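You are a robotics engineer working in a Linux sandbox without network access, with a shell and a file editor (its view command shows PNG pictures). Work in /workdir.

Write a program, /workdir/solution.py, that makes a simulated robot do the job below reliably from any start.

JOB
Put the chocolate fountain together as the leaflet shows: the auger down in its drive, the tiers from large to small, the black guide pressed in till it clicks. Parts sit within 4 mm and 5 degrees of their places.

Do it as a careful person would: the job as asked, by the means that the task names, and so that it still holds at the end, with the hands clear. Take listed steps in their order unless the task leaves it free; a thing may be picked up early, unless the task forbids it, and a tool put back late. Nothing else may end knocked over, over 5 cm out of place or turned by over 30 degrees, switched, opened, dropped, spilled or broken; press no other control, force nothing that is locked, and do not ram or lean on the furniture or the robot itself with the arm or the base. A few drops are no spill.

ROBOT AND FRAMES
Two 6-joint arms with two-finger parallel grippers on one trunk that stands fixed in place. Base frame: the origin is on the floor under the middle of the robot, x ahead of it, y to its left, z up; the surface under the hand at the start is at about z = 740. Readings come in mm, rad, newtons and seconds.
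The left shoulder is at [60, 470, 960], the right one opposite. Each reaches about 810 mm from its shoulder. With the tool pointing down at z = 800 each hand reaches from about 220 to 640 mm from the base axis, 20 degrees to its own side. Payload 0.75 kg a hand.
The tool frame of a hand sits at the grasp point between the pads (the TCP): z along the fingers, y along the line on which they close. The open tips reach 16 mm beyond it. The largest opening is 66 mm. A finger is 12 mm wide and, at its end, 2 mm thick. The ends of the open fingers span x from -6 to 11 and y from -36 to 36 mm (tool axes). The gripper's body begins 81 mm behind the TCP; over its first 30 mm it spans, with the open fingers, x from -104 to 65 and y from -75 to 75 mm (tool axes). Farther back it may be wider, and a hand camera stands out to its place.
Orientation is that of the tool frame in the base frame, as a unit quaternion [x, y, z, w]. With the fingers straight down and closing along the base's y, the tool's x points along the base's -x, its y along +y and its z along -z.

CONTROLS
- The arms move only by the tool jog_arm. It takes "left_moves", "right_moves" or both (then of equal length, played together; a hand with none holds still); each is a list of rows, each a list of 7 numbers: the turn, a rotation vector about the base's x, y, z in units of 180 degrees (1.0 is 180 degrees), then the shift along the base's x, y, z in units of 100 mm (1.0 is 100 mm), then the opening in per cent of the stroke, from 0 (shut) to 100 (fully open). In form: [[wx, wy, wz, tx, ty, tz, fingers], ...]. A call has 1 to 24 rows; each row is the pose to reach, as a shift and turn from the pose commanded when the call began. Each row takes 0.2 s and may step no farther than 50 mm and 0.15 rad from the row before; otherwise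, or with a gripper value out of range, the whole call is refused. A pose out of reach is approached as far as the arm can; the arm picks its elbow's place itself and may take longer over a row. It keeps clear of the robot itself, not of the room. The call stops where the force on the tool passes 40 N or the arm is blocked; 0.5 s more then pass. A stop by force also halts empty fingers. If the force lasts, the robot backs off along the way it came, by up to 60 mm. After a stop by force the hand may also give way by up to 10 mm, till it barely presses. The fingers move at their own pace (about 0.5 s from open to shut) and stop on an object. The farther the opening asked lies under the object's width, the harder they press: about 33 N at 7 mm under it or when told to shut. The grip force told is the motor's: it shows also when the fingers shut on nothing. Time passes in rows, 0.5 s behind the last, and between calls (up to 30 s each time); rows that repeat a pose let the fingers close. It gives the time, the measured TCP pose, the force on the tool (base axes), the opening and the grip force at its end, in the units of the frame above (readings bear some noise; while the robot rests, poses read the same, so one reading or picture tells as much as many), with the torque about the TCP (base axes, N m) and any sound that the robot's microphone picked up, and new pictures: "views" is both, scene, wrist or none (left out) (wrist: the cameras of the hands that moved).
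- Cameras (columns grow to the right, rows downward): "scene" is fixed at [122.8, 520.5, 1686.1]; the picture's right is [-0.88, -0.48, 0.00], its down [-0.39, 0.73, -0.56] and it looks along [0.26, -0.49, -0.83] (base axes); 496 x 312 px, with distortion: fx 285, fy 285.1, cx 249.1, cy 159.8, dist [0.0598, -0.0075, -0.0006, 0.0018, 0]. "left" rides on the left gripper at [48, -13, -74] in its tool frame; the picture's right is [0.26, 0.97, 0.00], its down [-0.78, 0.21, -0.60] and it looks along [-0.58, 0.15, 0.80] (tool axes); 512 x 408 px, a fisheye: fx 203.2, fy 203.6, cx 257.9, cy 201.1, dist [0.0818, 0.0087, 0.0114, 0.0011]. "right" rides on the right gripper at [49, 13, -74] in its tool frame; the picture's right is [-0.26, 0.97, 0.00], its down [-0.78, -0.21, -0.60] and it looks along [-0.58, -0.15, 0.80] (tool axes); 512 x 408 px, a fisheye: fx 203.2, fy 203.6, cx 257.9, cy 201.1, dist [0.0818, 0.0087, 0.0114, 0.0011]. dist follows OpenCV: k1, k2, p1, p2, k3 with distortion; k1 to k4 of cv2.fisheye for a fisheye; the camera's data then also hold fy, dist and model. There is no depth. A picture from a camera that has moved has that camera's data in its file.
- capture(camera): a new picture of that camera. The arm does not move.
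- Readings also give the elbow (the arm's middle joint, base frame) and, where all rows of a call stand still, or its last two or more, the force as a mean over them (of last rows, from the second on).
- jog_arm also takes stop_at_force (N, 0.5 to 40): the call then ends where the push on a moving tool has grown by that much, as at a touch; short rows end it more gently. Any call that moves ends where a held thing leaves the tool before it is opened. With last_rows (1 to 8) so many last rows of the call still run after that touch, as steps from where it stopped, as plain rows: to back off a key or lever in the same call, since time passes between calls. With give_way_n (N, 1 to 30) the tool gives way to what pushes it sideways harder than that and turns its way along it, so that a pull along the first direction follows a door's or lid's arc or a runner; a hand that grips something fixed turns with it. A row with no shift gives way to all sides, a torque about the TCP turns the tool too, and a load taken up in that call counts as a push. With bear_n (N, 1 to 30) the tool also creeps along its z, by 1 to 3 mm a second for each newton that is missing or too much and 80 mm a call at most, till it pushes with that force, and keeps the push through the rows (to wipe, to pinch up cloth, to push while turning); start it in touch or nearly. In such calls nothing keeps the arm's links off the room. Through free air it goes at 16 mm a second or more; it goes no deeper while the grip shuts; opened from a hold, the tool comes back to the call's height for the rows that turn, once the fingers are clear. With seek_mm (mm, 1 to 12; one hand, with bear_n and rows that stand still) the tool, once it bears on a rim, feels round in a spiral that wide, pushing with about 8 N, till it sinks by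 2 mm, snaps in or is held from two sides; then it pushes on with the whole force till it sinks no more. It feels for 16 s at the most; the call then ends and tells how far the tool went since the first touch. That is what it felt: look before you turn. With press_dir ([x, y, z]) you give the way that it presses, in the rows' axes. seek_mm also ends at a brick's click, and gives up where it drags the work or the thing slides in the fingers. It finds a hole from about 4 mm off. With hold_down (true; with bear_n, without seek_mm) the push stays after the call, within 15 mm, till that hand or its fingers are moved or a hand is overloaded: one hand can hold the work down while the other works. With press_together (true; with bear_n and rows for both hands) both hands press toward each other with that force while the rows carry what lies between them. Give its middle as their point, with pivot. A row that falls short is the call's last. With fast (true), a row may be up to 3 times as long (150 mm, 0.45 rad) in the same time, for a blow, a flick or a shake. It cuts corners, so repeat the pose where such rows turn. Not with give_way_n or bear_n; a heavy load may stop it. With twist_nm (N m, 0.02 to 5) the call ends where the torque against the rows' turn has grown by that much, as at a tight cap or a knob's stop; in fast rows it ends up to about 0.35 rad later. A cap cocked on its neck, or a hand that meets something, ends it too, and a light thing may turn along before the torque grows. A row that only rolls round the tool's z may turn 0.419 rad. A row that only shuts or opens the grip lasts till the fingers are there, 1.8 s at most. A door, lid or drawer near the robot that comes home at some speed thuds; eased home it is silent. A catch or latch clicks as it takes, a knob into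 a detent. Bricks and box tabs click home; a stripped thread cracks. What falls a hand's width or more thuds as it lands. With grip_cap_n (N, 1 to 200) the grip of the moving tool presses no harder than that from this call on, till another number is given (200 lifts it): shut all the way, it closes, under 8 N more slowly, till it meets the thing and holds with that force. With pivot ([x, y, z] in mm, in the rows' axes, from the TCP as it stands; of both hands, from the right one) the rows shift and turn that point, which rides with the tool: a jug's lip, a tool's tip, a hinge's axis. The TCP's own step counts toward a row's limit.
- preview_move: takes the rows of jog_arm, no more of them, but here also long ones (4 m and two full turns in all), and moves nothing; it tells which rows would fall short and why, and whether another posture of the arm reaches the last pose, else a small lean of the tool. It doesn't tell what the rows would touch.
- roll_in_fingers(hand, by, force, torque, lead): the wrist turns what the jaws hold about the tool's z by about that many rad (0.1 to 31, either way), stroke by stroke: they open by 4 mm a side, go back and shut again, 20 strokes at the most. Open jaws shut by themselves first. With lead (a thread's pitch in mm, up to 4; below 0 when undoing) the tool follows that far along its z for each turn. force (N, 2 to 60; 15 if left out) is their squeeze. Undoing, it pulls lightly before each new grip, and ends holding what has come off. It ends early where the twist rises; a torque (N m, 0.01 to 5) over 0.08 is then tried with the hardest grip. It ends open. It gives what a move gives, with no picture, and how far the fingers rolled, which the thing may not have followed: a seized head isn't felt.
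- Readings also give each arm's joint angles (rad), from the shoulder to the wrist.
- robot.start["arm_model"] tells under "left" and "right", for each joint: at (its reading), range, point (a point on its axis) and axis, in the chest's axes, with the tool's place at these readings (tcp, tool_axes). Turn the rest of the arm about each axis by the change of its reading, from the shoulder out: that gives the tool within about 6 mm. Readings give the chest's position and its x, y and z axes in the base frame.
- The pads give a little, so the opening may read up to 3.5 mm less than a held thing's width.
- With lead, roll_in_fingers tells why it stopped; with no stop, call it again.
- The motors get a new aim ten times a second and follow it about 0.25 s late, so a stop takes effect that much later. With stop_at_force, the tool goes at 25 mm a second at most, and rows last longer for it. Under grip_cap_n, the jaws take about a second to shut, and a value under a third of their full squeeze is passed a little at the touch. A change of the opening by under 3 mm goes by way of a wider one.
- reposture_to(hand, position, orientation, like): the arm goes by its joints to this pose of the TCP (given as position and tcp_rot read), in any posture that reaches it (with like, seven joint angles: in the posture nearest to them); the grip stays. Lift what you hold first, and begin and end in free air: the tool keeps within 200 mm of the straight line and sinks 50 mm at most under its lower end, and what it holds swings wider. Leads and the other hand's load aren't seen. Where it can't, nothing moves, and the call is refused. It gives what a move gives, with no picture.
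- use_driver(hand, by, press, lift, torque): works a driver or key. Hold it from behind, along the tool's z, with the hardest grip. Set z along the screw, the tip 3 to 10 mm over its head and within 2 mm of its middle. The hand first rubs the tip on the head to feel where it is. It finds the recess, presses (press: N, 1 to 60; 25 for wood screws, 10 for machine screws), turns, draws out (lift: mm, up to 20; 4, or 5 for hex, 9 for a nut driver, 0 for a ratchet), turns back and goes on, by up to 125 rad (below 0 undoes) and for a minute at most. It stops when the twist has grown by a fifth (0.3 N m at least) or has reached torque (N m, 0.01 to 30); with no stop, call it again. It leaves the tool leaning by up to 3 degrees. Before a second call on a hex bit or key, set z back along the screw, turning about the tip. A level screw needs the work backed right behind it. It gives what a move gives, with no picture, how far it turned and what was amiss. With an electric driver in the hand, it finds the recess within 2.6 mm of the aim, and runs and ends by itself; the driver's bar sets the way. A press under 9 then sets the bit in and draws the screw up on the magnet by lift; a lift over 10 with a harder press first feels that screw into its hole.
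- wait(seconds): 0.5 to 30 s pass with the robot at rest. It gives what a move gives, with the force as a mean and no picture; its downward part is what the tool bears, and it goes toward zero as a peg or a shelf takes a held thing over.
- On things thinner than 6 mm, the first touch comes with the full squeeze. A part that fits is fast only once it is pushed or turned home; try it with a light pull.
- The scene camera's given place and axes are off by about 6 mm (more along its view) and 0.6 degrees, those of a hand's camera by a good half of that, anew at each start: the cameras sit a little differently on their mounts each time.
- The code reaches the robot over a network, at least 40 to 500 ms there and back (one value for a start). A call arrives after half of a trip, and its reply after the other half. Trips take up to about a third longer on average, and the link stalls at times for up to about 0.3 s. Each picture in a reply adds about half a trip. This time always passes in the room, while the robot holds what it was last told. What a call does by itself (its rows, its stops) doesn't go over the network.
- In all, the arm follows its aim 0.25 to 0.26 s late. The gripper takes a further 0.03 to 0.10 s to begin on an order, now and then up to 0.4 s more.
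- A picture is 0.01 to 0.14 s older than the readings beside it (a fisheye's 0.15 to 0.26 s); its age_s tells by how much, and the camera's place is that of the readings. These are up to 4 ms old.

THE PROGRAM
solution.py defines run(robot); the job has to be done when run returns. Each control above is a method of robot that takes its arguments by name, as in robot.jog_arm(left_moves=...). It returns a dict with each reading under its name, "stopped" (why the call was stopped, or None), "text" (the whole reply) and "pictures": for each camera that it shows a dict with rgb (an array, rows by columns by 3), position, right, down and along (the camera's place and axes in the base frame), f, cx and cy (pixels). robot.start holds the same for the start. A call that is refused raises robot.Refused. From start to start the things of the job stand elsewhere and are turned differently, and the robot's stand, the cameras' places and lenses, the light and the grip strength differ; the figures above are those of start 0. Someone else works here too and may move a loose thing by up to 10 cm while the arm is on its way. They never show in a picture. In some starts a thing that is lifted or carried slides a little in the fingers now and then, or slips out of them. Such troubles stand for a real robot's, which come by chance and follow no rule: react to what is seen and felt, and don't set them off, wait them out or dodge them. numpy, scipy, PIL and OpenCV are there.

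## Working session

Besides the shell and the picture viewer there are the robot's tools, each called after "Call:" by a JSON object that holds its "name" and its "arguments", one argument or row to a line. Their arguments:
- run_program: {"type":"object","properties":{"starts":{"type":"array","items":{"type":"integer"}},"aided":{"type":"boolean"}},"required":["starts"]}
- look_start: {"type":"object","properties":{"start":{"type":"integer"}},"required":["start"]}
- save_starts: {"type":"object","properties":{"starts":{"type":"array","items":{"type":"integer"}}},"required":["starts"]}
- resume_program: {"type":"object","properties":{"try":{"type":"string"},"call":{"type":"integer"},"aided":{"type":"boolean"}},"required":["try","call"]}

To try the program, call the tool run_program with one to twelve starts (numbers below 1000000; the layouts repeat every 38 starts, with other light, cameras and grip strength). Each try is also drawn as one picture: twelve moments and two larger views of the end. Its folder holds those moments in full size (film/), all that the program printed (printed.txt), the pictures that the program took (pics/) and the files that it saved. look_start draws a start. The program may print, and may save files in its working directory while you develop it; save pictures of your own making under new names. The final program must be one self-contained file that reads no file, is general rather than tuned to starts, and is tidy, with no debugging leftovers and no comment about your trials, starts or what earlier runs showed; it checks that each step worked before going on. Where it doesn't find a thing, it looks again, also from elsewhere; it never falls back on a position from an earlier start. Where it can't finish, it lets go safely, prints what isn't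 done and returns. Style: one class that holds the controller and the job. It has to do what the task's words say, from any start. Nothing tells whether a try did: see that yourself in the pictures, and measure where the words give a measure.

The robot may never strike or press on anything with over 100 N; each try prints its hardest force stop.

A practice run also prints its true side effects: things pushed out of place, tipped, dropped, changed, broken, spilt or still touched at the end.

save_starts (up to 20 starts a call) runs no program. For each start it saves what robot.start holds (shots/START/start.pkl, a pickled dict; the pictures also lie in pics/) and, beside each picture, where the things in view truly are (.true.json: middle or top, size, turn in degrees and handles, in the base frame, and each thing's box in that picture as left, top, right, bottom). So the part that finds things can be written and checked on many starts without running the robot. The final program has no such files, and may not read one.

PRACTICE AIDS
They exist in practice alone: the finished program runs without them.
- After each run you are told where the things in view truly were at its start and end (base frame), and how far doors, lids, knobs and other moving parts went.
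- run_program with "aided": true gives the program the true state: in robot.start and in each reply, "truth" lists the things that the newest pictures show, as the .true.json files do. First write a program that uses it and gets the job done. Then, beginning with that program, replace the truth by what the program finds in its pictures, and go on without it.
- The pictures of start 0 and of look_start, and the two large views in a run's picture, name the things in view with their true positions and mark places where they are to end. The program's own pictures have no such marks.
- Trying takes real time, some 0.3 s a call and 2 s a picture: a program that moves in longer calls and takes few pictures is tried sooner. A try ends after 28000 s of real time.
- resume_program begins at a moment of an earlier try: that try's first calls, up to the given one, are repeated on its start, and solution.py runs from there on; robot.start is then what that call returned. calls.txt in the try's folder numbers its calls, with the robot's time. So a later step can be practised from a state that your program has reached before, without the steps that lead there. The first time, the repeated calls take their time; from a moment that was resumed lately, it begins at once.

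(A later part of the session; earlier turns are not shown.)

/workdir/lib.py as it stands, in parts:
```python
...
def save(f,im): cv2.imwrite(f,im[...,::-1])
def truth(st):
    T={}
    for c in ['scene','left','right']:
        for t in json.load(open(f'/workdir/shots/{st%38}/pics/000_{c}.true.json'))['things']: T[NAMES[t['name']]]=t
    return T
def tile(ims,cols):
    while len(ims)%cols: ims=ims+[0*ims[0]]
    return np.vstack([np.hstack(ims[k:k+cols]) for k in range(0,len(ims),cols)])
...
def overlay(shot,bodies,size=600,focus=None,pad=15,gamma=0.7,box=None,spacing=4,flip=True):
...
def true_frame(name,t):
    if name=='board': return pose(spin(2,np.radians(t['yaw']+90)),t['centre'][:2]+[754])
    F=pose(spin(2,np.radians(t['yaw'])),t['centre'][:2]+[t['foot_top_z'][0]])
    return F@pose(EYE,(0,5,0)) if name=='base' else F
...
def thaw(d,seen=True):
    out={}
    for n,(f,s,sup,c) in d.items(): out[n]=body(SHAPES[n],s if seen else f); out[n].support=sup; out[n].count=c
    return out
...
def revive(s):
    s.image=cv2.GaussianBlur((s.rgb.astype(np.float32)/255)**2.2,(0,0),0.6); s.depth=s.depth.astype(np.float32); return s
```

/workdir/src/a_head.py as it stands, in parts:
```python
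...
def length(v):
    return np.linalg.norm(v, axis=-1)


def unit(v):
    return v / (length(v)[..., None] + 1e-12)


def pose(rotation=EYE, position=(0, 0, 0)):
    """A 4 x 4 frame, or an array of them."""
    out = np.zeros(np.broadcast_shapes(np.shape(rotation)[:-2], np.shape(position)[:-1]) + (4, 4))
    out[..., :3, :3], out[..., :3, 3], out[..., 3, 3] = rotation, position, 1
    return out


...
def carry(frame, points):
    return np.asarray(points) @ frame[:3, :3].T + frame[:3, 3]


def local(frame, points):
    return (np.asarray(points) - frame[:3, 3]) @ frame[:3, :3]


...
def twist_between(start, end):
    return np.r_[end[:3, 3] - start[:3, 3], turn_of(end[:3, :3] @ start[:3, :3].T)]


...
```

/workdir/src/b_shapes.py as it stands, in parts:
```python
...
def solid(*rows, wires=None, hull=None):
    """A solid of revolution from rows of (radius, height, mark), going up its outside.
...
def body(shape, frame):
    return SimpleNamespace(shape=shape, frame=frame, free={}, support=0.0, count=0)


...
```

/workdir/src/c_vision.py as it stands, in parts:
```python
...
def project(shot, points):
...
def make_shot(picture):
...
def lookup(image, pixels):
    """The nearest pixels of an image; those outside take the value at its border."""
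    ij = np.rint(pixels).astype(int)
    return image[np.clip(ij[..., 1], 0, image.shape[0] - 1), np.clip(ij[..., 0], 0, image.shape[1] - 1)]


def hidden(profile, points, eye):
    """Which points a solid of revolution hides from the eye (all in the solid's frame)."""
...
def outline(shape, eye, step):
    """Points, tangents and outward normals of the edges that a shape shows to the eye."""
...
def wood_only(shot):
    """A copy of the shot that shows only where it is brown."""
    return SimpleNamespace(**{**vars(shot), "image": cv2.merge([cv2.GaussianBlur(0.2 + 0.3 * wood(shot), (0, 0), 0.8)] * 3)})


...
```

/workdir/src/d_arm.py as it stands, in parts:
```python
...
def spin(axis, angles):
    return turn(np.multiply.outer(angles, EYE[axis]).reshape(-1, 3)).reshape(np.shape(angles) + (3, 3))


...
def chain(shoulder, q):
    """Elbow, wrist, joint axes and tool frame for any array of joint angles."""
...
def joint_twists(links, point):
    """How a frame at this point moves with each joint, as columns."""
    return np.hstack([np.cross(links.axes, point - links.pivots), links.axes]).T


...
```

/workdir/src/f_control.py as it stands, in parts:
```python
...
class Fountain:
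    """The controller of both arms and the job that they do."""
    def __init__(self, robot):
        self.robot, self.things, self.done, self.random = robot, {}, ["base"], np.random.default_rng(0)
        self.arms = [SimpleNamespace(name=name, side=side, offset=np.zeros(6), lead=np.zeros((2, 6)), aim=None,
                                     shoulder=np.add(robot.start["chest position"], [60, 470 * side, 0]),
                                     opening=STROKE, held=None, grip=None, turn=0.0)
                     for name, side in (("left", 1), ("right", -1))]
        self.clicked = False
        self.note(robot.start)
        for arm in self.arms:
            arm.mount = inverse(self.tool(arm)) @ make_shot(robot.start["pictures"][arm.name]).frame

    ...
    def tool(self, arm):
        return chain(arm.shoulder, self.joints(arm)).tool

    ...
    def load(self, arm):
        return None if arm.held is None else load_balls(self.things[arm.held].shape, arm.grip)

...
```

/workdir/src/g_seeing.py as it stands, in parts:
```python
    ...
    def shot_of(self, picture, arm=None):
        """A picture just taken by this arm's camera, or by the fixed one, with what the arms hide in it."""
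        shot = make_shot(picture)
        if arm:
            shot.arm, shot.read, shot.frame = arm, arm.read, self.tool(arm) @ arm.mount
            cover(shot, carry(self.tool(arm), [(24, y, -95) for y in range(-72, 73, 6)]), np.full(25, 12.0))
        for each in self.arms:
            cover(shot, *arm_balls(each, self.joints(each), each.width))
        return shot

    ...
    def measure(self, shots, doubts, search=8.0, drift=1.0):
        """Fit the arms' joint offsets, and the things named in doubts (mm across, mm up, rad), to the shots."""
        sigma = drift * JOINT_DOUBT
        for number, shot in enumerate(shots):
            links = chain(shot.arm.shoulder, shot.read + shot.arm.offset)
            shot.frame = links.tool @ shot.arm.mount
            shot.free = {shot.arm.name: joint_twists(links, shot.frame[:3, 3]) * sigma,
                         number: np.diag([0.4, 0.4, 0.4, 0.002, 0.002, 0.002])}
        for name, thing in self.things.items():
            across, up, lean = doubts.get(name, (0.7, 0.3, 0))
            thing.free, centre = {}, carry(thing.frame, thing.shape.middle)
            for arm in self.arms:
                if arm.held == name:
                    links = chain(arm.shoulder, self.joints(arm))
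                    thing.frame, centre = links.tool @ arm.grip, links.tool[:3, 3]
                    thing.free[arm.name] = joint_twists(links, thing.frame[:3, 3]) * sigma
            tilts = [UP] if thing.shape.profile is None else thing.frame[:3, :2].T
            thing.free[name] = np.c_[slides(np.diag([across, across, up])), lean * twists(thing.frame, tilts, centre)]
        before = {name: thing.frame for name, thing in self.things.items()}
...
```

Call:
{"name": "run_program", "arguments": {
  "starts": [0,1,2,3,4,5,6,7,8,9,10,11],
  "aided": true
}}

```text
start 0: the program ran to its end; ended at 41 s after 23 calls; force stops 0; side effects: none; picture: runs/025_start0/film.png
truly, at the start (base frame, mm): fountain base middle [554.0, 87.0, 802.0], turned -89.0 degrees; fountain basin middle [559.0, 366.0, 773.0], turned 155.0 degrees; fountain column middle [656.0, -197.0, 846.0], turned -173.0 degrees; fountain auger middle [557.0, -228.0, 861.0], turned -89.0 degrees; large tier middle [398.0, -258.0, 775.0], turned 96.0 degrees; middle tier middle [349.0, 81.0, 772.0], turned -112.0 degrees; small tier middle [341.0, -101.0, 771.0], turned 159.0 degrees; fountain crown middle [355.0, 387.0, 768.0], turned 10.0 degrees; auger guide middle [372.0, 297.0, 771.0], turned -134.0 degrees; walnut serving board middle [474.0, 85.0, 747.0], turned -89.0 degrees; auger holder middle [557.0, -228.0, 776.0], turned -89.0 degrees
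truly, at the end (base frame, mm): fountain base middle [554.0, 87.0, 802.0], turned -89.0 degrees; fountain basin middle [559.0, 366.0, 773.0], turned 155.0 degrees; fountain column middle [656.0, -197.0, 846.0], turned -173.0 degrees; fountain auger middle [557.0, -228.0, 861.0], turned -89.0 degrees; large tier middle [398.0, -258.0, 775.0], turned 96.0 degrees; middle tier middle [349.0, 81.0, 772.0], turned -112.0 degrees; small tier middle [341.0, -101.0, 771.0], turned 159.0 degrees; fountain crown middle [355.0, 387.0, 768.0], turned 10.0 degrees; auger guide middle [372.0, 297.0, 771.0], turned -134.0 degrees; walnut serving board middle [474.0, 85.0, 747.0], turned -89.0 degrees; auger holder middle [557.0, -228.0, 776.0], turned -89.0 degrees
12 23

start 1: the program ran to its end; ended at 37 s after 23 calls; force stops 0; side effects: none; picture: runs/025_start1/film.png
truly, at the start (base frame, mm): fountain base middle [510.0, 182.0, 802.0], turned 2.0 degrees; fountain basin middle [553.0, 395.0, 773.0], turned 83.0 degrees; fountain column middle [631.0, -247.0, 846.0], turned -31.0 degrees; fountain auger middle [546.0, -212.0, 861.0], turned -89.0 degrees; large tier middle [403.0, -247.0, 775.0], turned 166.0 degrees; middle tier middle [348.0, -61.0, 772.0], turned 79.0 degrees; small tier middle [359.0, 230.0, 771.0], turned -89.0 degrees; fountain crown middle [296.0, 410.0, 768.0], turned -47.0 degrees; auger guide middle [389.0, 65.0, 771.0], turned 150.0 degrees; walnut serving board middle [466.0, 102.0, 747.0], turned -89.0 degrees; auger holder middle [546.0, -212.0, 776.0], turned -89.0 degrees
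truly, at the end (base frame, mm): fountain base middle [510.0, 182.0, 802.0], turned 2.0 degrees; fountain basin middle [553.0, 395.0, 773.0], turned 83.0 degrees; fountain column middle [631.0, -247.0, 846.0], turned -31.0 degrees; fountain auger middle [546.0, -212.0, 861.0], turned -89.0 degrees; large tier middle [403.0, -247.0, 775.0], turned 166.0 degrees; middle tier middle [348.0, -61.0, 772.0], turned 79.0 degrees; small tier middle [359.0, 230.0, 771.0], turned -89.0 degrees; fountain crown middle [296.0, 410.0, 768.0], turned -47.0 degrees; auger guide middle [389.0, 65.0, 771.0], turned 150.0 degrees; walnut serving board middle [466.0, 102.0, 747.0], turned -89.0 degrees; auger holder middle [546.0, -212.0, 776.0], turned -89.0 degrees
12 23

start 2: the program ran to its end; ended at 36 s after 23 calls; force stops 0; side effects: none; picture: runs/025_start2/film.png
truly, at the start (base frame, mm): fountain base middle [553.0, 39.0, 802.0], turned -135.0 degrees; fountain basin middle [580.0, 389.0, 773.0], turned -13.0 degrees; fountain column middle [577.0, -131.0, 846.0], turned -54.0 degrees; fountain auger middle [548.0, -210.0, 861.0], turned -90.0 degrees; large tier middle [371.0, -199.0, 775.0], turned 47.0 degrees; middle tier middle [347.0, -17.0, 772.0], turned -169.0 degrees; small tier middle [356.0, 217.0, 771.0], turned -164.0 degrees; fountain crown middle [319.0, 400.0, 768.0], turned 144.0 degrees; auger guide middle [429.0, 306.0, 771.0], turned -169.0 degrees; auger holder middle [548.0, -210.0, 776.0], turned -90.0 degrees; walnut serving board middle [472.0, 105.0, 747.0], turned -90.0 degrees
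truly, at the end (base frame, mm): fountain base middle [553.0, 39.0, 802.0], turned -135.0 degrees; fountain basin middle [580.0, 389.0, 773.0], turned -13.0 degrees; fountain column middle [577.0, -131.0, 846.0], turned -54.0 degrees; fountain auger middle [548.0, -210.0, 861.0], turned -90.0 degrees; large tier middle [371.0, -199.0, 775.0], turned 47.0 degrees; middle tier middle [347.0, -17.0, 772.0], turned -169.0 degrees; small tier middle [356.0, 217.0, 771.0], turned -164.0 degrees; fountain crown middle [319.0, 400.0, 768.0], turned 144.0 degrees; auger guide middle [429.0, 306.0, 771.0], turned -169.0 degrees; walnut serving board middle [472.0, 105.0, 747.0], turned -90.0 degrees; auger holder middle [548.0, -210.0, 776.0], turned -90.0 degrees
12 23

start 3: the program ran to its end; ended at 38 s after 23 calls; force stops 0; side effects: none; picture: runs/025_start3/film.png
truly, at the start (base frame, mm): fountain base middle [541.0, 130.0, 802.0], turned -77.0 degrees; fountain basin middle [568.0, 373.0, 773.0], turned -16.0 degrees; fountain column middle [516.0, -92.0, 846.0], turned -178.0 degrees; fountain auger middle [548.0, -210.0, 861.0], turned -90.0 degrees; large tier middle [352.0, -266.0, 775.0], turned -35.0 degrees; middle tier middle [341.0, -25.0, 772.0], turned 88.0 degrees; small tier middle [376.0, 301.0, 771.0], turned 118.0 degrees; fountain crown middle [375.0, 419.0, 768.0], turned -89.0 degrees; auger guide middle [558.0, -8.0, 771.0], turned 59.0 degrees; walnut serving board middle [470.0, 104.0, 747.0], turned -90.0 degrees; auger holder middle [548.0, -210.0, 776.0], turned -90.0 degrees
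truly, at the end (base frame, mm): fountain base middle [541.0, 130.0, 802.0], turned -77.0 degrees; fountain basin middle [568.0, 373.0, 773.0], turned -16.0 degrees; fountain column middle [516.0, -92.0, 846.0], turned -178.0 degrees; fountain auger middle [548.0, -210.0, 861.0], turned -90.0 degrees; large tier middle [352.0, -266.0, 775.0], turned -35.0 degrees; middle tier middle [341.0, -25.0, 772.0], turned 88.0 degrees; small tier middle [376.0, 301.0, 771.0], turned 118.0 degrees; fountain crown middle [375.0, 419.0, 768.0], turned -89.0 degrees; auger guide middle [558.0, -8.0, 771.0], turned 59.0 degrees; walnut serving board middle [470.0, 104.0, 747.0], turned -90.0 degrees; auger holder middle [548.0, -210.0, 776.0], turned -90.0 degrees
12 23

start 4: the program ran to its end; ended at 41 s after 24 calls; force stops 0; side effects: none; picture: runs/025_start4/film.png
truly, at the start (base frame, mm): fountain base middle [517.0, 103.0, 802.0], turned -90.0 degrees; fountain basin middle [489.0, 417.0, 773.0], turned -139.0 degrees; fountain column middle [608.0, -52.0, 846.0], turned 167.0 degrees; fountain auger middle [510.0, -212.0, 861.0], turned -90.0 degrees; large tier middle [353.0, -225.0, 775.0], turned 169.0 degrees; middle tier middle [359.0, -64.0, 772.0], turned 2.0 degrees; small tier middle [339.0, 97.0, 771.0], turned -83.0 degrees; fountain crown middle [291.0, 436.0, 768.0], turned 74.0 degrees; auger guide middle [543.0, -13.0, 771.0], turned -18.0 degrees; walnut serving board middle [438.0, 104.0, 747.0], turned -90.0 degrees; auger holder middle [510.0, -212.0, 776.0], turned -90.0 degrees
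truly, at the end (base frame, mm): fountain base middle [517.0, 103.0, 802.0], turned -90.0 degrees; fountain basin middle [489.0, 417.0, 773.0], turned -139.0 degrees; fountain column middle [608.0, -52.0, 846.0], turned 167.0 degrees; fountain auger middle [510.0, -212.0, 861.0], turned -90.0 degrees; large tier middle [353.0, -225.0, 775.0], turned 169.0 degrees; middle tier middle [359.0, -64.0, 772.0], turned 2.0 degrees; small tier middle [339.0, 97.0, 771.0], turned -83.0 degrees; fountain crown middle [291.0, 436.0, 768.0], turned 74.0 degrees; auger guide middle [543.0, -13.0, 771.0], turned -18.0 degrees; walnut serving board middle [438.0, 104.0, 747.0], turned -90.0 degrees; auger holder middle [510.0, -212.0, 776.0], turned -90.0 degrees
12 24

start 5: the program ran to its end; ended at 39 s after 23 calls; force stops 0; side effects: none; picture: runs/025_start5/film.png
truly, at the start (base frame, mm): fountain base middle [533.0, 42.0, 802.0], turned 145.0 degrees; fountain basin middle [528.0, 342.0, 773.0], turned 91.0 degrees; fountain column middle [582.0, -157.0, 846.0], turned -138.0 degrees; fountain auger middle [498.0, -205.0, 861.0], turned -90.0 degrees; large tier middle [353.0, -205.0, 775.0], turned -90.0 degrees; middle tier middle [323.0, 3.0, 772.0], turned -166.0 degrees; small tier middle [300.0, 249.0, 771.0], turned -19.0 degrees; fountain crown middle [318.0, 133.0, 768.0], turned 49.0 degrees; auger guide middle [523.0, 196.0, 771.0], turned -41.0 degrees; walnut serving board middle [423.0, 110.0, 747.0], turned -90.0 degrees; auger holder middle [498.0, -205.0, 776.0], turned -90.0 degrees
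truly, at the end (base frame, mm): fountain base middle [533.0, 42.0, 802.0], turned 145.0 degrees; fountain basin middle [528.0, 342.0, 773.0], turned 91.0 degrees; fountain column middle [582.0, -157.0, 846.0], turned -138.0 degrees; fountain auger middle [498.0, -205.0, 861.0], turned -90.0 degrees; large tier middle [353.0, -205.0, 775.0], turned -90.0 degrees; middle tier middle [323.0, 3.0, 772.0], turned -166.0 degrees; small tier middle [300.0, 249.0, 771.0], turned -19.0 degrees; fountain crown middle [318.0, 133.0, 768.0], turned 49.0 degrees; auger guide middle [523.0, 196.0, 771.0], turned -41.0 degrees; walnut serving board middle [423.0, 110.0, 747.0], turned -90.0 degrees; auger holder middle [498.0, -205.0, 776.0], turned -90.0 degrees
12 23

start 6: the program ran to its end; ended at 45 s after 23 calls; force stops 0; side effects: none; picture: runs/025_start6/film.png
truly, at the start (base frame, mm): fountain base middle [548.0, 21.0, 802.0], turned -90.0 degrees; fountain basin middle [570.0, 229.0, 773.0], turned -82.0 degrees; fountain column middle [495.0, -109.0, 846.0], turned 171.0 degrees; fountain auger middle [542.0, -294.0, 861.0], turned -90.0 degrees; large tier middle [374.0, -328.0, 775.0], turned -32.0 degrees; middle tier middle [373.0, -81.0, 772.0], turned -1.0 degrees; small tier middle [348.0, 72.0, 771.0], turned 32.0 degrees; fountain crown middle [319.0, 217.0, 768.0], turned -112.0 degrees; auger guide middle [515.0, -212.0, 771.0], turned -62.0 degrees; walnut serving board middle [469.0, 21.0, 747.0], turned -90.0 degrees; auger holder middle [542.0, -294.0, 776.0], turned -90.0 degrees
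truly, at the end (base frame, mm): fountain base middle [548.0, 21.0, 802.0], turned -90.0 degrees; fountain basin middle [570.0, 229.0, 773.0], turned -82.0 degrees; fountain column middle [495.0, -109.0, 846.0], turned 171.0 degrees; fountain auger middle [542.0, -294.0, 861.0], turned -90.0 degrees; large tier middle [374.0, -328.0, 775.0], turned -32.0 degrees; middle tier middle [373.0, -81.0, 772.0], turned -1.0 degrees; small tier middle [348.0, 72.0, 771.0], turned 32.0 degrees; fountain crown middle [319.0, 217.0, 768.0], turned -112.0 degrees; auger guide middle [515.0, -212.0, 771.0], turned -62.0 degrees; walnut serving board middle [469.0, 21.0, 747.0], turned -90.0 degrees; auger holder middle [542.0, -294.0, 776.0], turned -90.0 degrees
12 23

start 7: the program ran to its end; ended at 37 s after 23 calls; force stops 0; side effects: none; picture: runs/025_start7/film.png
truly, at the start (base frame, mm): fountain base middle [541.0, 44.0, 802.0], turned -91.0 degrees; fountain basin middle [522.0, 357.0, 773.0], turned 71.0 degrees; fountain column middle [720.0, -135.0, 818.0], turned -114.0 degrees; fountain auger middle [532.0, -271.0, 861.0], turned -91.0 degrees; large tier middle [385.0, -349.0, 775.0], turned -88.0 degrees; middle tier middle [354.0, -76.0, 772.0], turned 155.0 degrees; small tier middle [358.0, 176.0, 771.0], turned -91.0 degrees; fountain crown middle [305.0, 320.0, 768.0], turned -91.0 degrees; auger guide middle [427.0, 78.0, 771.0], turned -94.0 degrees; auger holder middle [532.0, -271.0, 776.0], turned -91.0 degrees; walnut serving board middle [461.0, 45.0, 747.0], turned -91.0 degrees
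truly, at the end (base frame, mm): fountain base middle [541.0, 44.0, 802.0], turned -91.0 degrees; fountain basin middle [522.0, 357.0, 773.0], turned 71.0 degrees; fountain column middle [720.0, -135.0, 818.0], turned -114.0 degrees; fountain auger middle [532.0, -271.0, 861.0], turned -91.0 degrees; large tier middle [385.0, -349.0, 775.0], turned -88.0 degrees; middle tier middle [354.0, -76.0, 772.0], turned 155.0 degrees; small tier middle [358.0, 176.0, 771.0], turned -91.0 degrees; fountain crown middle [305.0, 320.0, 768.0], turned -91.0 degrees; auger guide middle [427.0, 78.0, 771.0], turned -94.0 degrees; walnut serving board middle [461.0, 45.0, 747.0], turned -91.0 degrees; auger holder middle [532.0, -271.0, 776.0], turned -91.0 degrees
12 23

start 8: the program ran to its end; ended at 38 s after 23 calls; force stops 0; side effects: none; picture: runs/025_start8/film.png
truly, at the start (base frame, mm): fountain base middle [516.0, 69.0, 802.0], turned 4.0 degrees; fountain basin middle [543.0, 312.0, 773.0], turned -11.0 degrees; fountain column middle [316.0, 53.0, 846.0], turned 81.0 degrees; fountain auger middle [574.0, -237.0, 861.0], turned -87.0 degrees; large tier middle [438.0, -272.0, 775.0], turned 72.0 degrees; middle tier middle [369.0, -83.0, 772.0], turned 92.0 degrees; small tier middle [331.0, 169.0, 771.0], turned -85.0 degrees; fountain crown middle [352.0, 401.0, 768.0], turned 55.0 degrees; auger guide middle [336.0, 250.0, 771.0], turned -166.0 degrees; walnut serving board middle [483.0, 73.0, 747.0], turned -87.0 degrees; auger holder middle [574.0, -238.0, 776.0], turned -87.0 degrees
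truly, at the end (base frame, mm): fountain base middle [516.0, 69.0, 802.0], turned 4.0 degrees; fountain basin middle [543.0, 312.0, 773.0], turned -11.0 degrees; fountain column middle [316.0, 53.0, 846.0], turned 81.0 degrees; fountain auger middle [574.0, -237.0, 861.0], turned -87.0 degrees; large tier middle [438.0, -272.0, 775.0], turned 72.0 degrees; middle tier middle [369.0, -83.0, 772.0], turned 92.0 degrees; small tier middle [331.0, 169.0, 771.0], turned -85.0 degrees; fountain crown middle [352.0, 401.0, 768.0], turned 55.0 degrees; auger guide middle [336.0, 250.0, 771.0], turned -166.0 degrees; walnut serving board middle [483.0, 73.0, 747.0], turned -87.0 degrees; auger holder middle [574.0, -238.0, 776.0], turned -87.0 degrees
12 23

start 9: the program ran to its end; ended at 36 s after 23 calls; force stops 0; side effects: none; picture: runs/025_start9/film.png
truly, at the start (base frame, mm): fountain base middle [551.0, 10.0, 802.0], turned -90.0 degrees; fountain basin middle [561.0, 250.0, 773.0], turned 147.0 degrees; fountain column middle [636.0, -136.0, 846.0], turned 131.0 degrees; fountain auger middle [547.0, -305.0, 861.0], turned -90.0 degrees; large tier middle [362.0, -357.0, 775.0], turned -101.0 degrees; middle tier middle [388.0, -99.0, 772.0], turned -102.0 degrees; small tier middle [336.0, 207.0, 771.0], turned -21.0 degrees; fountain crown middle [333.0, 314.0, 768.0], turned -125.0 degrees; auger guide middle [410.0, 66.0, 771.0], turned 101.0 degrees; walnut serving board middle [471.0, 10.0, 747.0], turned -90.0 degrees; auger holder middle [547.0, -305.0, 776.0], turned -90.0 degrees
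truly, at the end (base frame, mm): fountain base middle [551.0, 10.0, 802.0], turned -90.0 degrees; fountain basin middle [561.0, 250.0, 773.0], turned 147.0 degrees; fountain column middle [636.0, -136.0, 846.0], turned 131.0 degrees; fountain auger middle [547.0, -305.0, 861.0], turned -90.0 degrees; large tier middle [362.0, -357.0, 775.0], turned -101.0 degrees; middle tier middle [388.0, -99.0, 772.0], turned -102.0 degrees; small tier middle [336.0, 207.0, 771.0], turned -21.0 degrees; fountain crown middle [333.0, 314.0, 768.0], turned -125.0 degrees; auger guide middle [410.0, 66.0, 771.0], turned 101.0 degrees; walnut serving board middle [471.0, 10.0, 747.0], turned -90.0 degrees; auger holder middle [547.0, -305.0, 776.0], turned -90.0 degrees
12 23

start 10: the program ran to its end; ended at 41 s after 23 calls; force stops 0; side effects: none; picture: runs/025_start10/film.png
truly, at the start (base frame, mm): fountain base middle [567.0, 23.0, 802.0], turned -105.0 degrees; fountain basin middle [548.0, 391.0, 773.0], turned 98.0 degrees; fountain column middle [643.0, -177.0, 846.0], turned 40.0 degrees; fountain auger middle [540.0, -216.0, 861.0], turned -91.0 degrees; large tier middle [356.0, -202.0, 775.0], turned -91.0 degrees; middle tier middle [393.0, -50.0, 772.0], turned -91.0 degrees; small tier middle [454.0, 201.0, 771.0], turned 125.0 degrees; fountain crown middle [369.0, 411.0, 768.0], turned -30.0 degrees; auger guide middle [331.0, 131.0, 771.0], turned -171.0 degrees; auger holder middle [540.0, -216.0, 776.0], turned -91.0 degrees; walnut serving board middle [471.0, 101.0, 747.0], turned -91.0 degrees
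truly, at the end (base frame, mm): fountain base middle [567.0, 23.0, 802.0], turned -105.0 degrees; fountain basin middle [548.0, 391.0, 773.0], turned 98.0 degrees; fountain column middle [643.0, -177.0, 846.0], turned 40.0 degrees; fountain auger middle [540.0, -216.0, 861.0], turned -91.0 degrees; large tier middle [356.0, -202.0, 775.0], turned -91.0 degrees; middle tier middle [393.0, -50.0, 772.0], turned -91.0 degrees; small tier middle [454.0, 201.0, 771.0], turned 125.0 degrees; fountain crown middle [369.0, 411.0, 768.0], turned -30.0 degrees; auger guide middle [331.0, 131.0, 771.0], turned -171.0 degrees; walnut serving board middle [471.0, 101.0, 747.0], turned -91.0 degrees; auger holder middle [540.0, -216.0, 776.0], turned -91.0 degrees
12 23

start 11: the program ran to its end; ended at 37 s after 23 calls; force stops 0; side effects: none; picture: runs/025_start11/film.png
truly, at the start (base frame, mm): fountain base middle [512.0, -30.0, 802.0], turned 62.0 degrees; fountain basin middle [493.0, 248.0, 773.0], turned -6.0 degrees; fountain column middle [354.0, -193.0, 846.0], turned 174.0 degrees; fountain auger middle [490.0, -294.0, 861.0], turned -91.0 degrees; large tier middle [347.0, -360.0, 775.0], turned -66.0 degrees; middle tier middle [314.0, -39.0, 772.0], turned 169.0 degrees; small tier middle [290.0, 161.0, 771.0], turned -34.0 degrees; fountain crown middle [301.0, 337.0, 768.0], turned -33.0 degrees; auger guide middle [363.0, 61.0, 771.0], turned 40.0 degrees; auger holder middle [490.0, -294.0, 776.0], turned -91.0 degrees; walnut serving board middle [420.0, 22.0, 747.0], turned -91.0 degrees
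truly, at the end (base frame, mm): fountain base middle [512.0, -30.0, 802.0], turned 62.0 degrees; fountain basin middle [493.0, 248.0, 773.0], turned -6.0 degrees; fountain column middle [354.0, -193.0, 846.0], turned 174.0 degrees; fountain auger middle [490.0, -294.0, 861.0], turned -91.0 degrees; large tier middle [347.0, -360.0, 775.0], turned -66.0 degrees; middle tier middle [314.0, -39.0, 772.0], turned 169.0 degrees; small tier middle [290.0, 161.0, 771.0], turned -34.0 degrees; fountain crown middle [301.0, 337.0, 768.0], turned -33.0 degrees; auger guide middle [363.0, 61.0, 771.0], turned 40.0 degrees; walnut serving board middle [420.0, 22.0, 747.0], turned -91.0 degrees; auger holder middle [490.0, -294.0, 776.0], turned -91.0 degrees
12 23
```

```bash
cd /workdir && cat > t3.py <<'E'
from dev import *
import sys
d=load(f'runs/025_start{sys.argv[1]}/survey.pkl')
ims=[cv2.resize(s.rgb[::-1,::-1] if s.fisheye else s.rgb,(512,408)) for s in d['shots'][3:]]
save('v/a.png',tile(ims,3))
E
python t3.py 5
```

```text
(no output)
```

View /workdir/v/a.png

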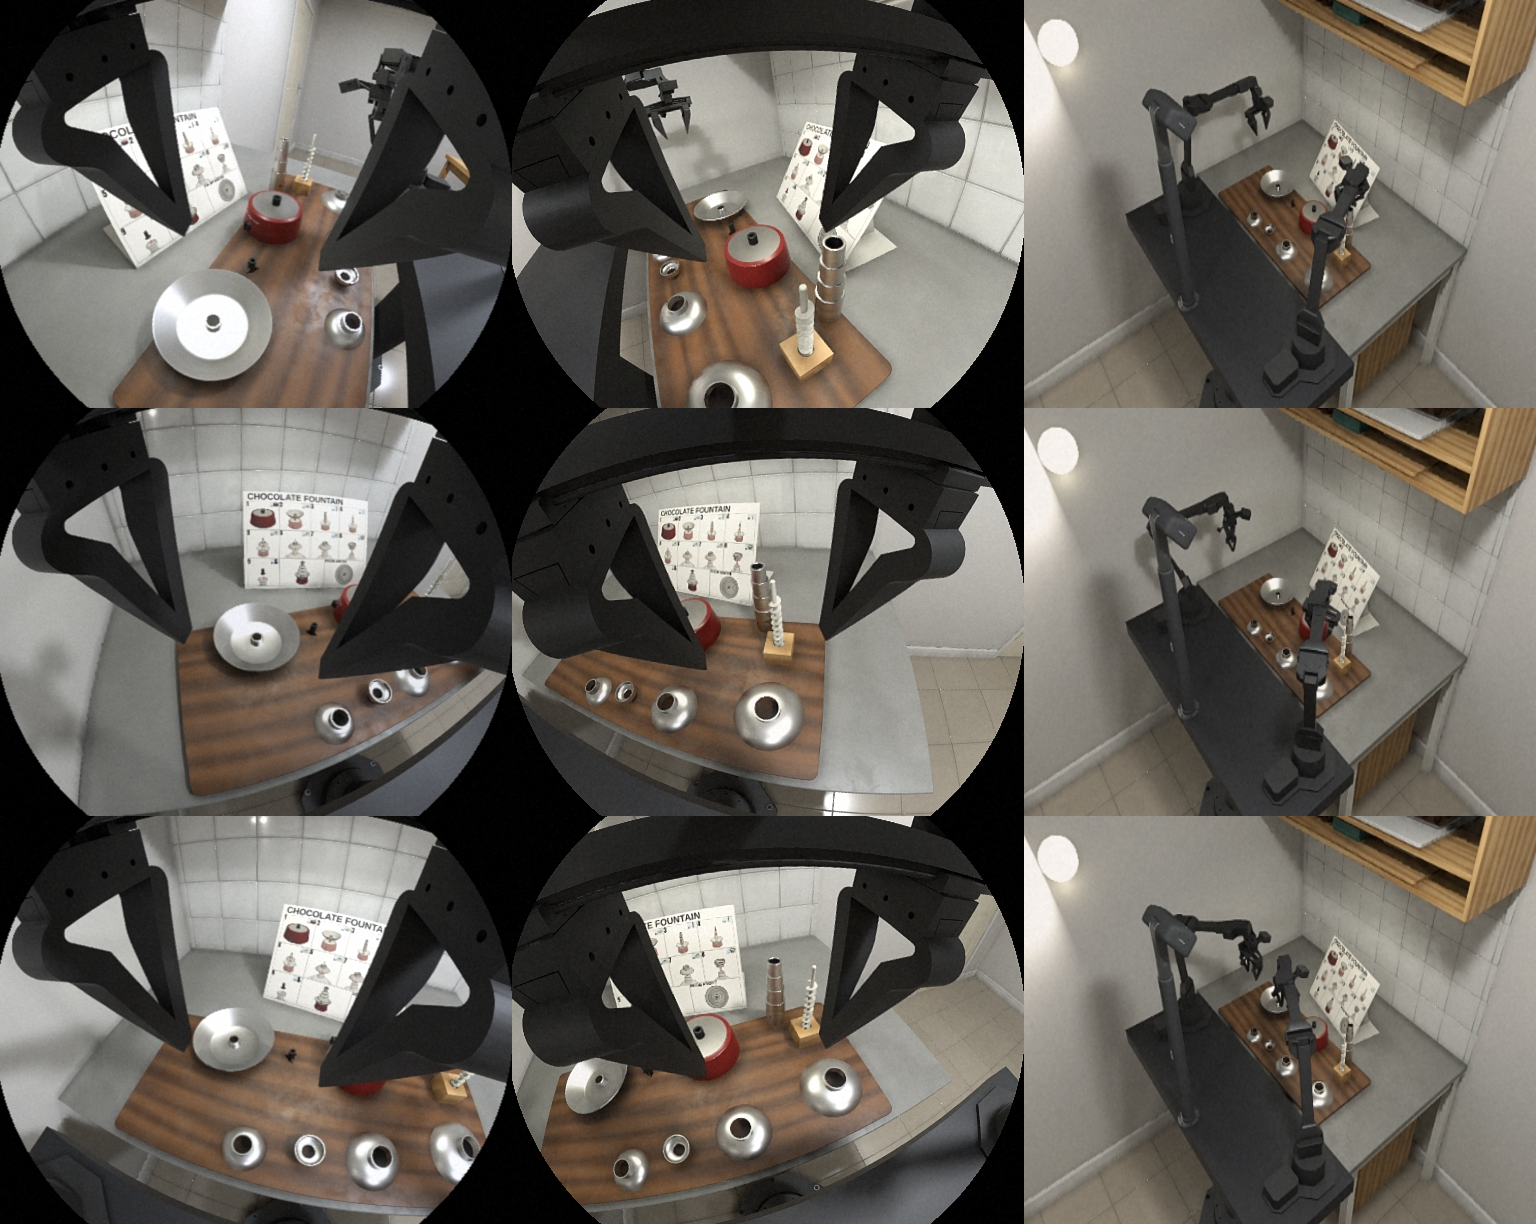

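```bash
cd /workdir && python - <<'E'
s=open('src/g_seeing.py').read()
s=s.replace('''        shot = make_shot(picture)
        if arm:
            shot.arm, shot.read, shot.frame = arm, arm.read, self.tool(arm) @ arm.mount
''','''        shot = make_shot(picture)
        shot.arm, shot.frame = arm, self.scene
        if arm:
            shot.read, shot.frame = arm.read, self.tool(arm) @ arm.mount
''')
s=s.replace('''            links = chain(shot.arm.shoulder, shot.read + shot.arm.offset)
            shot.frame = links.tool @ shot.arm.mount
            shot.free = {shot.arm.name: joint_twists(links, shot.frame[:3, 3]) * sigma,
                         number: np.diag([0.4, 0.4, 0.4, 0.002, 0.002, 0.002])}
''','''            shot.frame, shot.free = self.scene, {"scene": drift * np.diag([1.5, 1.5, 1.5, 0.002, 0.002, 0.002])}
            if shot.arm:
                links = chain(shot.arm.shoulder, shot.read + shot.arm.offset)
                shot.frame = links.tool @ shot.arm.mount
                shot.free = {shot.arm.name: joint_twists(links, shot.frame[:3, 3]) * sigma,
                             number: np.diag([0.4, 0.4, 0.4, 0.002, 0.002, 0.002])}
''')
s=s.replace('''        for name, thing in self.things.items():
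            thing.seen = thing.frame
''','''        self.scene = next((shot.frame for shot in shots if shot.arm is None), self.scene)
        for name, thing in self.things.items():
            thing.seen = thing.frame
''')
open('src/g_seeing.py','w').write(s)
s=open('src/f_control.py').read()
s=s.replace('''        self.clicked = False
        self.note''','''        self.clicked, self.scene = False, make_shot(robot.start["pictures"]["scene"]).frame
        self.note''')
open('src/f_control.py','w').write(s)
E
cat >> src/c_vision.py <<'E'


def edge_field(shot, spread):
    """At each pixel: the doubled direction of nearby edges, weighted by their support, and whether it is seen."""
    gx, gy = (cv2.Sobel(shot.image, -1, a, 1 - a, scale=1 / 8) for a in (1, 0))
    xx, yy, xy = (gx * gx).mean(-1), (gy * gy).mean(-1), (gx * gy).mean(-1)
    change, angle = np.sqrt(xx + yy), 0.5 * np.arctan2(2 * xy, xx - yy)
    contrast = change / (shot.image.mean(-1) + 0.01) ** 0.7
    rows, columns = np.mgrid[:angle.shape[0], :angle.shape[1]].astype(np.float32)
    sides = [cv2.remap(change, columns + k * np.cos(angle), rows + k * np.sin(angle), cv2.INTER_LINEAR) for k in (-1, 1)]
    weight = (change >= np.maximum(*sides)) * contrast ** 2 / (contrast ** 2 + 0.07 ** 2)
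    field = cv2.GaussianBlur(cv2.merge([weight * np.cos(2 * angle), weight * np.sin(2 * angle)]), (0, 0), spread)
    field *= 2.5 * spread / np.maximum(1, 2.5 * spread * length(field))[..., None]
    return np.dstack([field, np.ones_like(weight)]) * (shot.depth > 5000)[..., None]


def sweep(shots, fields, shape, rotation, places):
    """How much more the shots speak for than against a shape, turned so, at each of many places."""
    scores, cells = np.zeros(len(places)), np.unique(places[:, :2] // 100 @ [1, 99], return_inverse=True)[1]
    for cell in range(cells.max() + 1):
        members = places[cells == cell]
        frame = pose(rotation, members.mean(0))
        for shot, field in zip(shots, fields):
            eye = local(frame, shot.frame[:3, 3])
            points, tangents, normals = outline(shape, eye, 5 * length(eye) / shot.focal[0])
            if shape.profile is not None:
                seen = ~hidden(shape.profile, points + 0.3 * normals, eye)
                points, tangents = points[seen], tangents[seen]
            u, v = unit(project(shot, carry(frame, points + tangents)) - project(shot, carry(frame, points))).T
            found = lookup(field, project(shot, points @ rotation.T + members[:, None]))
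            scores[cells == cell] += np.einsum("pnk,nk->p", found, np.c_[v * v - u * u, -2 * u * v, 0 * u - 0.25])
    return scores
E
cat > off.py <<'E'
from dev import *
def offline(st,run='025'):
    d=load(glob.glob(f'/workdir/runs/{run}_start{st}/survey.pkl')[0]); S=load(f'/workdir/shots/{st%38}/start.pkl')
    f=Fountain(SimpleNamespace(start=S)); f.arms=d['arms']; shots=[revive(s) for s in d['shots']]
    for s in shots:
        if not hasattr(s,'arm'): s.arm=None
    f.scene=shots[0].frame; f.things={'board':body(SHAPES['board'],d['board'])}
    return f,shots,{n:true_frame(n,t) for n,t in truth(st).items() if n in SHAPES}
import glob
E
cat > t1.py <<'E'
from off import *
for st in range(12):
    t0=time.time(); f,shots,T=offline(st); shots=shots[:1]+shots[3:]
    W=[wood_only(s) for s in shots]; B=f.things['board']; out=[]
    f.measure([s for s in W if not s.arm],{'board':(20,0,.03)},20,.5); out.append(twist_between(T['board'],B.frame)[[0,1,5]]*[1,1,57])
    for a in f.arms:
        f.measure([s for s in W if s.arm is a],{'board':(.1,0,0)},45,5); out.append(round(B.support,2))
    f.measure(W,{'board':(8,0,.01)},12,4); out.append(round(B.support,2)); out.append(twist_between(T['board'],B.frame)[[0,1,5]]*[1,1,57])
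    f.measure(shots,{'board':(3,0,.005)},0,2);out.append(round(B.support,2)); out.append(twist_between(T['board'],B.frame)[[0,1,5]]*[1,1,57])
    print(st,*out,round(time.time()-t0,1))
    hand=[s for s in shots if s.arm]; F=[edge_field(s,1.5) for s in hand]
    x,y=np.mgrid[-200:201:5,-440:441:5].reshape(2,-1); places=carry(B.frame,np.c_[x,y,0*x]); out=[]
    for n in ['base','basin','holder','large','column','middle','small','crown','guide']:
        sc=sweep(hand,F,SHAPES[n],B.frame[:3,:3],places); near=length(places[:,:2]-T[n][:2,3])<15
        i=np.where(near,sc,-999).argmax(); j=np.where(near,-999,sc).argmax(); who=min(T,key=lambda m:length(T[m][:2,3]-places[j,:2]))
        out.append(f"{n[:3]} {sc[i] if near.any() else 0:.0f}/{sc[j]:.0f}{who[:3] if sc[j]>.7*sc[i] else ''}")
    print('    ',*out,round(time.time()-t0,1))
E
python t1.py
```

```text
0 [8.1 4.4 1.1] 0.63 0.62 0.69 [-0.8  1.   0.2] 0.76 [-0.9 -1.3  0.2] 0.4
     bas 98/8 bas 222/-19 hol 33/2 lar 73/15 col 34/-15 mid 82/27 sma 69/64mid cro 97/44 gui 7/-2 5.8
1 [24.7 13.4 -0.3] 0.55 0.67 0.75 [6.5 5.7 0.1] 0.77 [7.4 4.3 0.2] 0.4
     bas 103/42 bas 177/8 hol 27/4 lar 57/10 col 31/1 mid 64/26 sma 75/57mid cro 79/42 gui 4/-1 5.8
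2 [ 7.2  2.8 -0.5] 0.7 0.66 0.72 [ 0.9  2.6 -0.2] 0.74 [ 0.6  0.8 -0.1] 0.4
     bas 127/20 bas 173/-38 hol 28/4 lar 59/14 col 53/-8 mid 79/30 sma 66/69mid cro 66/43 gui -0/-3 5.6
3 [ 3.  -5.9  0.7] 0.66 0.7 0.71 [-1.1  3.1  0.8] 0.76 [0.  2.5 0.8] 0.4
     bas 111/47 bas 221/4 hol 24/5 lar 61/13 col 96/-13 mid 83/35 sma 67/70mid cro 75/40 gui -8/2cro 5.4
4 [ 4.  14.9 -0.9] 0.72 0.64 0.78 [-5.7  1.6 -0.8] 0.79 [-6.   0.3 -0.7] 0.4
     bas 95/25 bas 230/-18 hol 39/2 lar 67/10 col 78/-6 mid 71/34 sma 48/58mid cro 54/43mid gui -5/2bas 5.6
5 [ 0.2 -2.5  0.1] 0.65 0.72 0.73 [-4.   2.7  0.2] 0.77 [-4.5  1.9  0.4] 0.4
     bas 114/41 bas 207/39 hol 31/7 lar 92/20 col 48/1 mid 86/44 sma 87/69mid cro 124/55 gui -5/-2lar 5.6
6 [ 0.5  8.7 -0.3] 0.65 0.73 0.75 [ 0.6 -2.7 -0.6] 0.74 [ 2.3 -5.3 -0.6] 0.4
     bas 81/16 bas 243/8 hol 22/6 lar 49/-1 col 48/-12 mid 58/22 sma 59/58mid cro 104/43 gui -1/-3 5.8
7 [-7.6  5.1  1.2] 0.67 0.71 0.71 [-3.   3.5  0.4] 0.73 [-1.3  0.3  0.5] 0.4
     bas 107/15 bas 220/-7 hol 30/1 lar 49/12 col 0/-11 mid 80/25 sma 78/67mid cro 97/50 gui 6/-4 5.3
8 [7.1 1.1 0.1] 0.58 0.69 0.73 [-3.1  4.5  0.5] 0.81 [-3.3  3.4  0.3] 0.4
     bas 110/36 bas 264/27 hol 39/4 lar 72/6 col 109/19 mid 86/40 sma 67/64mid cro 65/35 gui 7/0 5.7
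9 [-6.  15.9 -0.1] 0.64 0.56 0.67 [-7.7  3.   0.3] 0.77 [-8.1 -0.   0.3] 0.4
     bas 115/47 bas 217/69 hol 15/4 lar 70/23 col 52/0 mid 80/37 sma 82/60mid cro 99/47 gui 6/-1 5.7
10 [-18.7  13.7   0.1] 0.62 0.62 0.72 [-2.9  0.8 -0.4] 0.76 [-0.6 -1.7 -0.1] 0.4
     bas 129/22 bas 201/-19 hol 25/7 lar 80/22 col 56/-15 mid 86/37 sma 69/68mid cro 78/48 gui -2/-1bas 5.8
11 [ 8.4  1.  -0.4] 0.71 0.67 0.73 [2.4 2.  0.2] 0.74 [ 3.1 -0.3  0.5] 0.4
     bas 97/13 bas 232/-31 hol 20/3 lar 35/-4 col 93/-7 mid 60/28 sma 74/55mid cro 60/41 gui 3/0 6.1
```

```bash
cd /workdir && cat > t3.py <<'E'
from off import *
ims=[]
knob=solid((0,0,-2),(13,0,0),(13,15,1),(0,15,-1))
for st in (1,4,6,8,9,11,12,13):
    best=[]
    for p in sorted(glob.glob(f'runs/024_start{st}/look0[0-2]*.pkl')):
        d=load(p); B=thaw(d['things'])
        for s in d['shots']:
            K=B['base'].frame@pose(spin(0,np.pi/2),(0,-74,30)); e=local(K,s.frame[:3,3])
            if e[2]>-20 and lookup(s.depth,project(s,K[:3,3]))>5000: best.append((length(e),s,K,B['base']))
    best.sort(key=lambda x:x[0])
    for _,s,K,b in best[:2]:
        ims.append(overlay(revive(s),[body(knob,K),b],400,focus=[0],pad=18,spacing=4,gamma=.5))
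save('v/a.png',tile(ims[:12],4))
E
python t3.py
```

```text
(no output)
```

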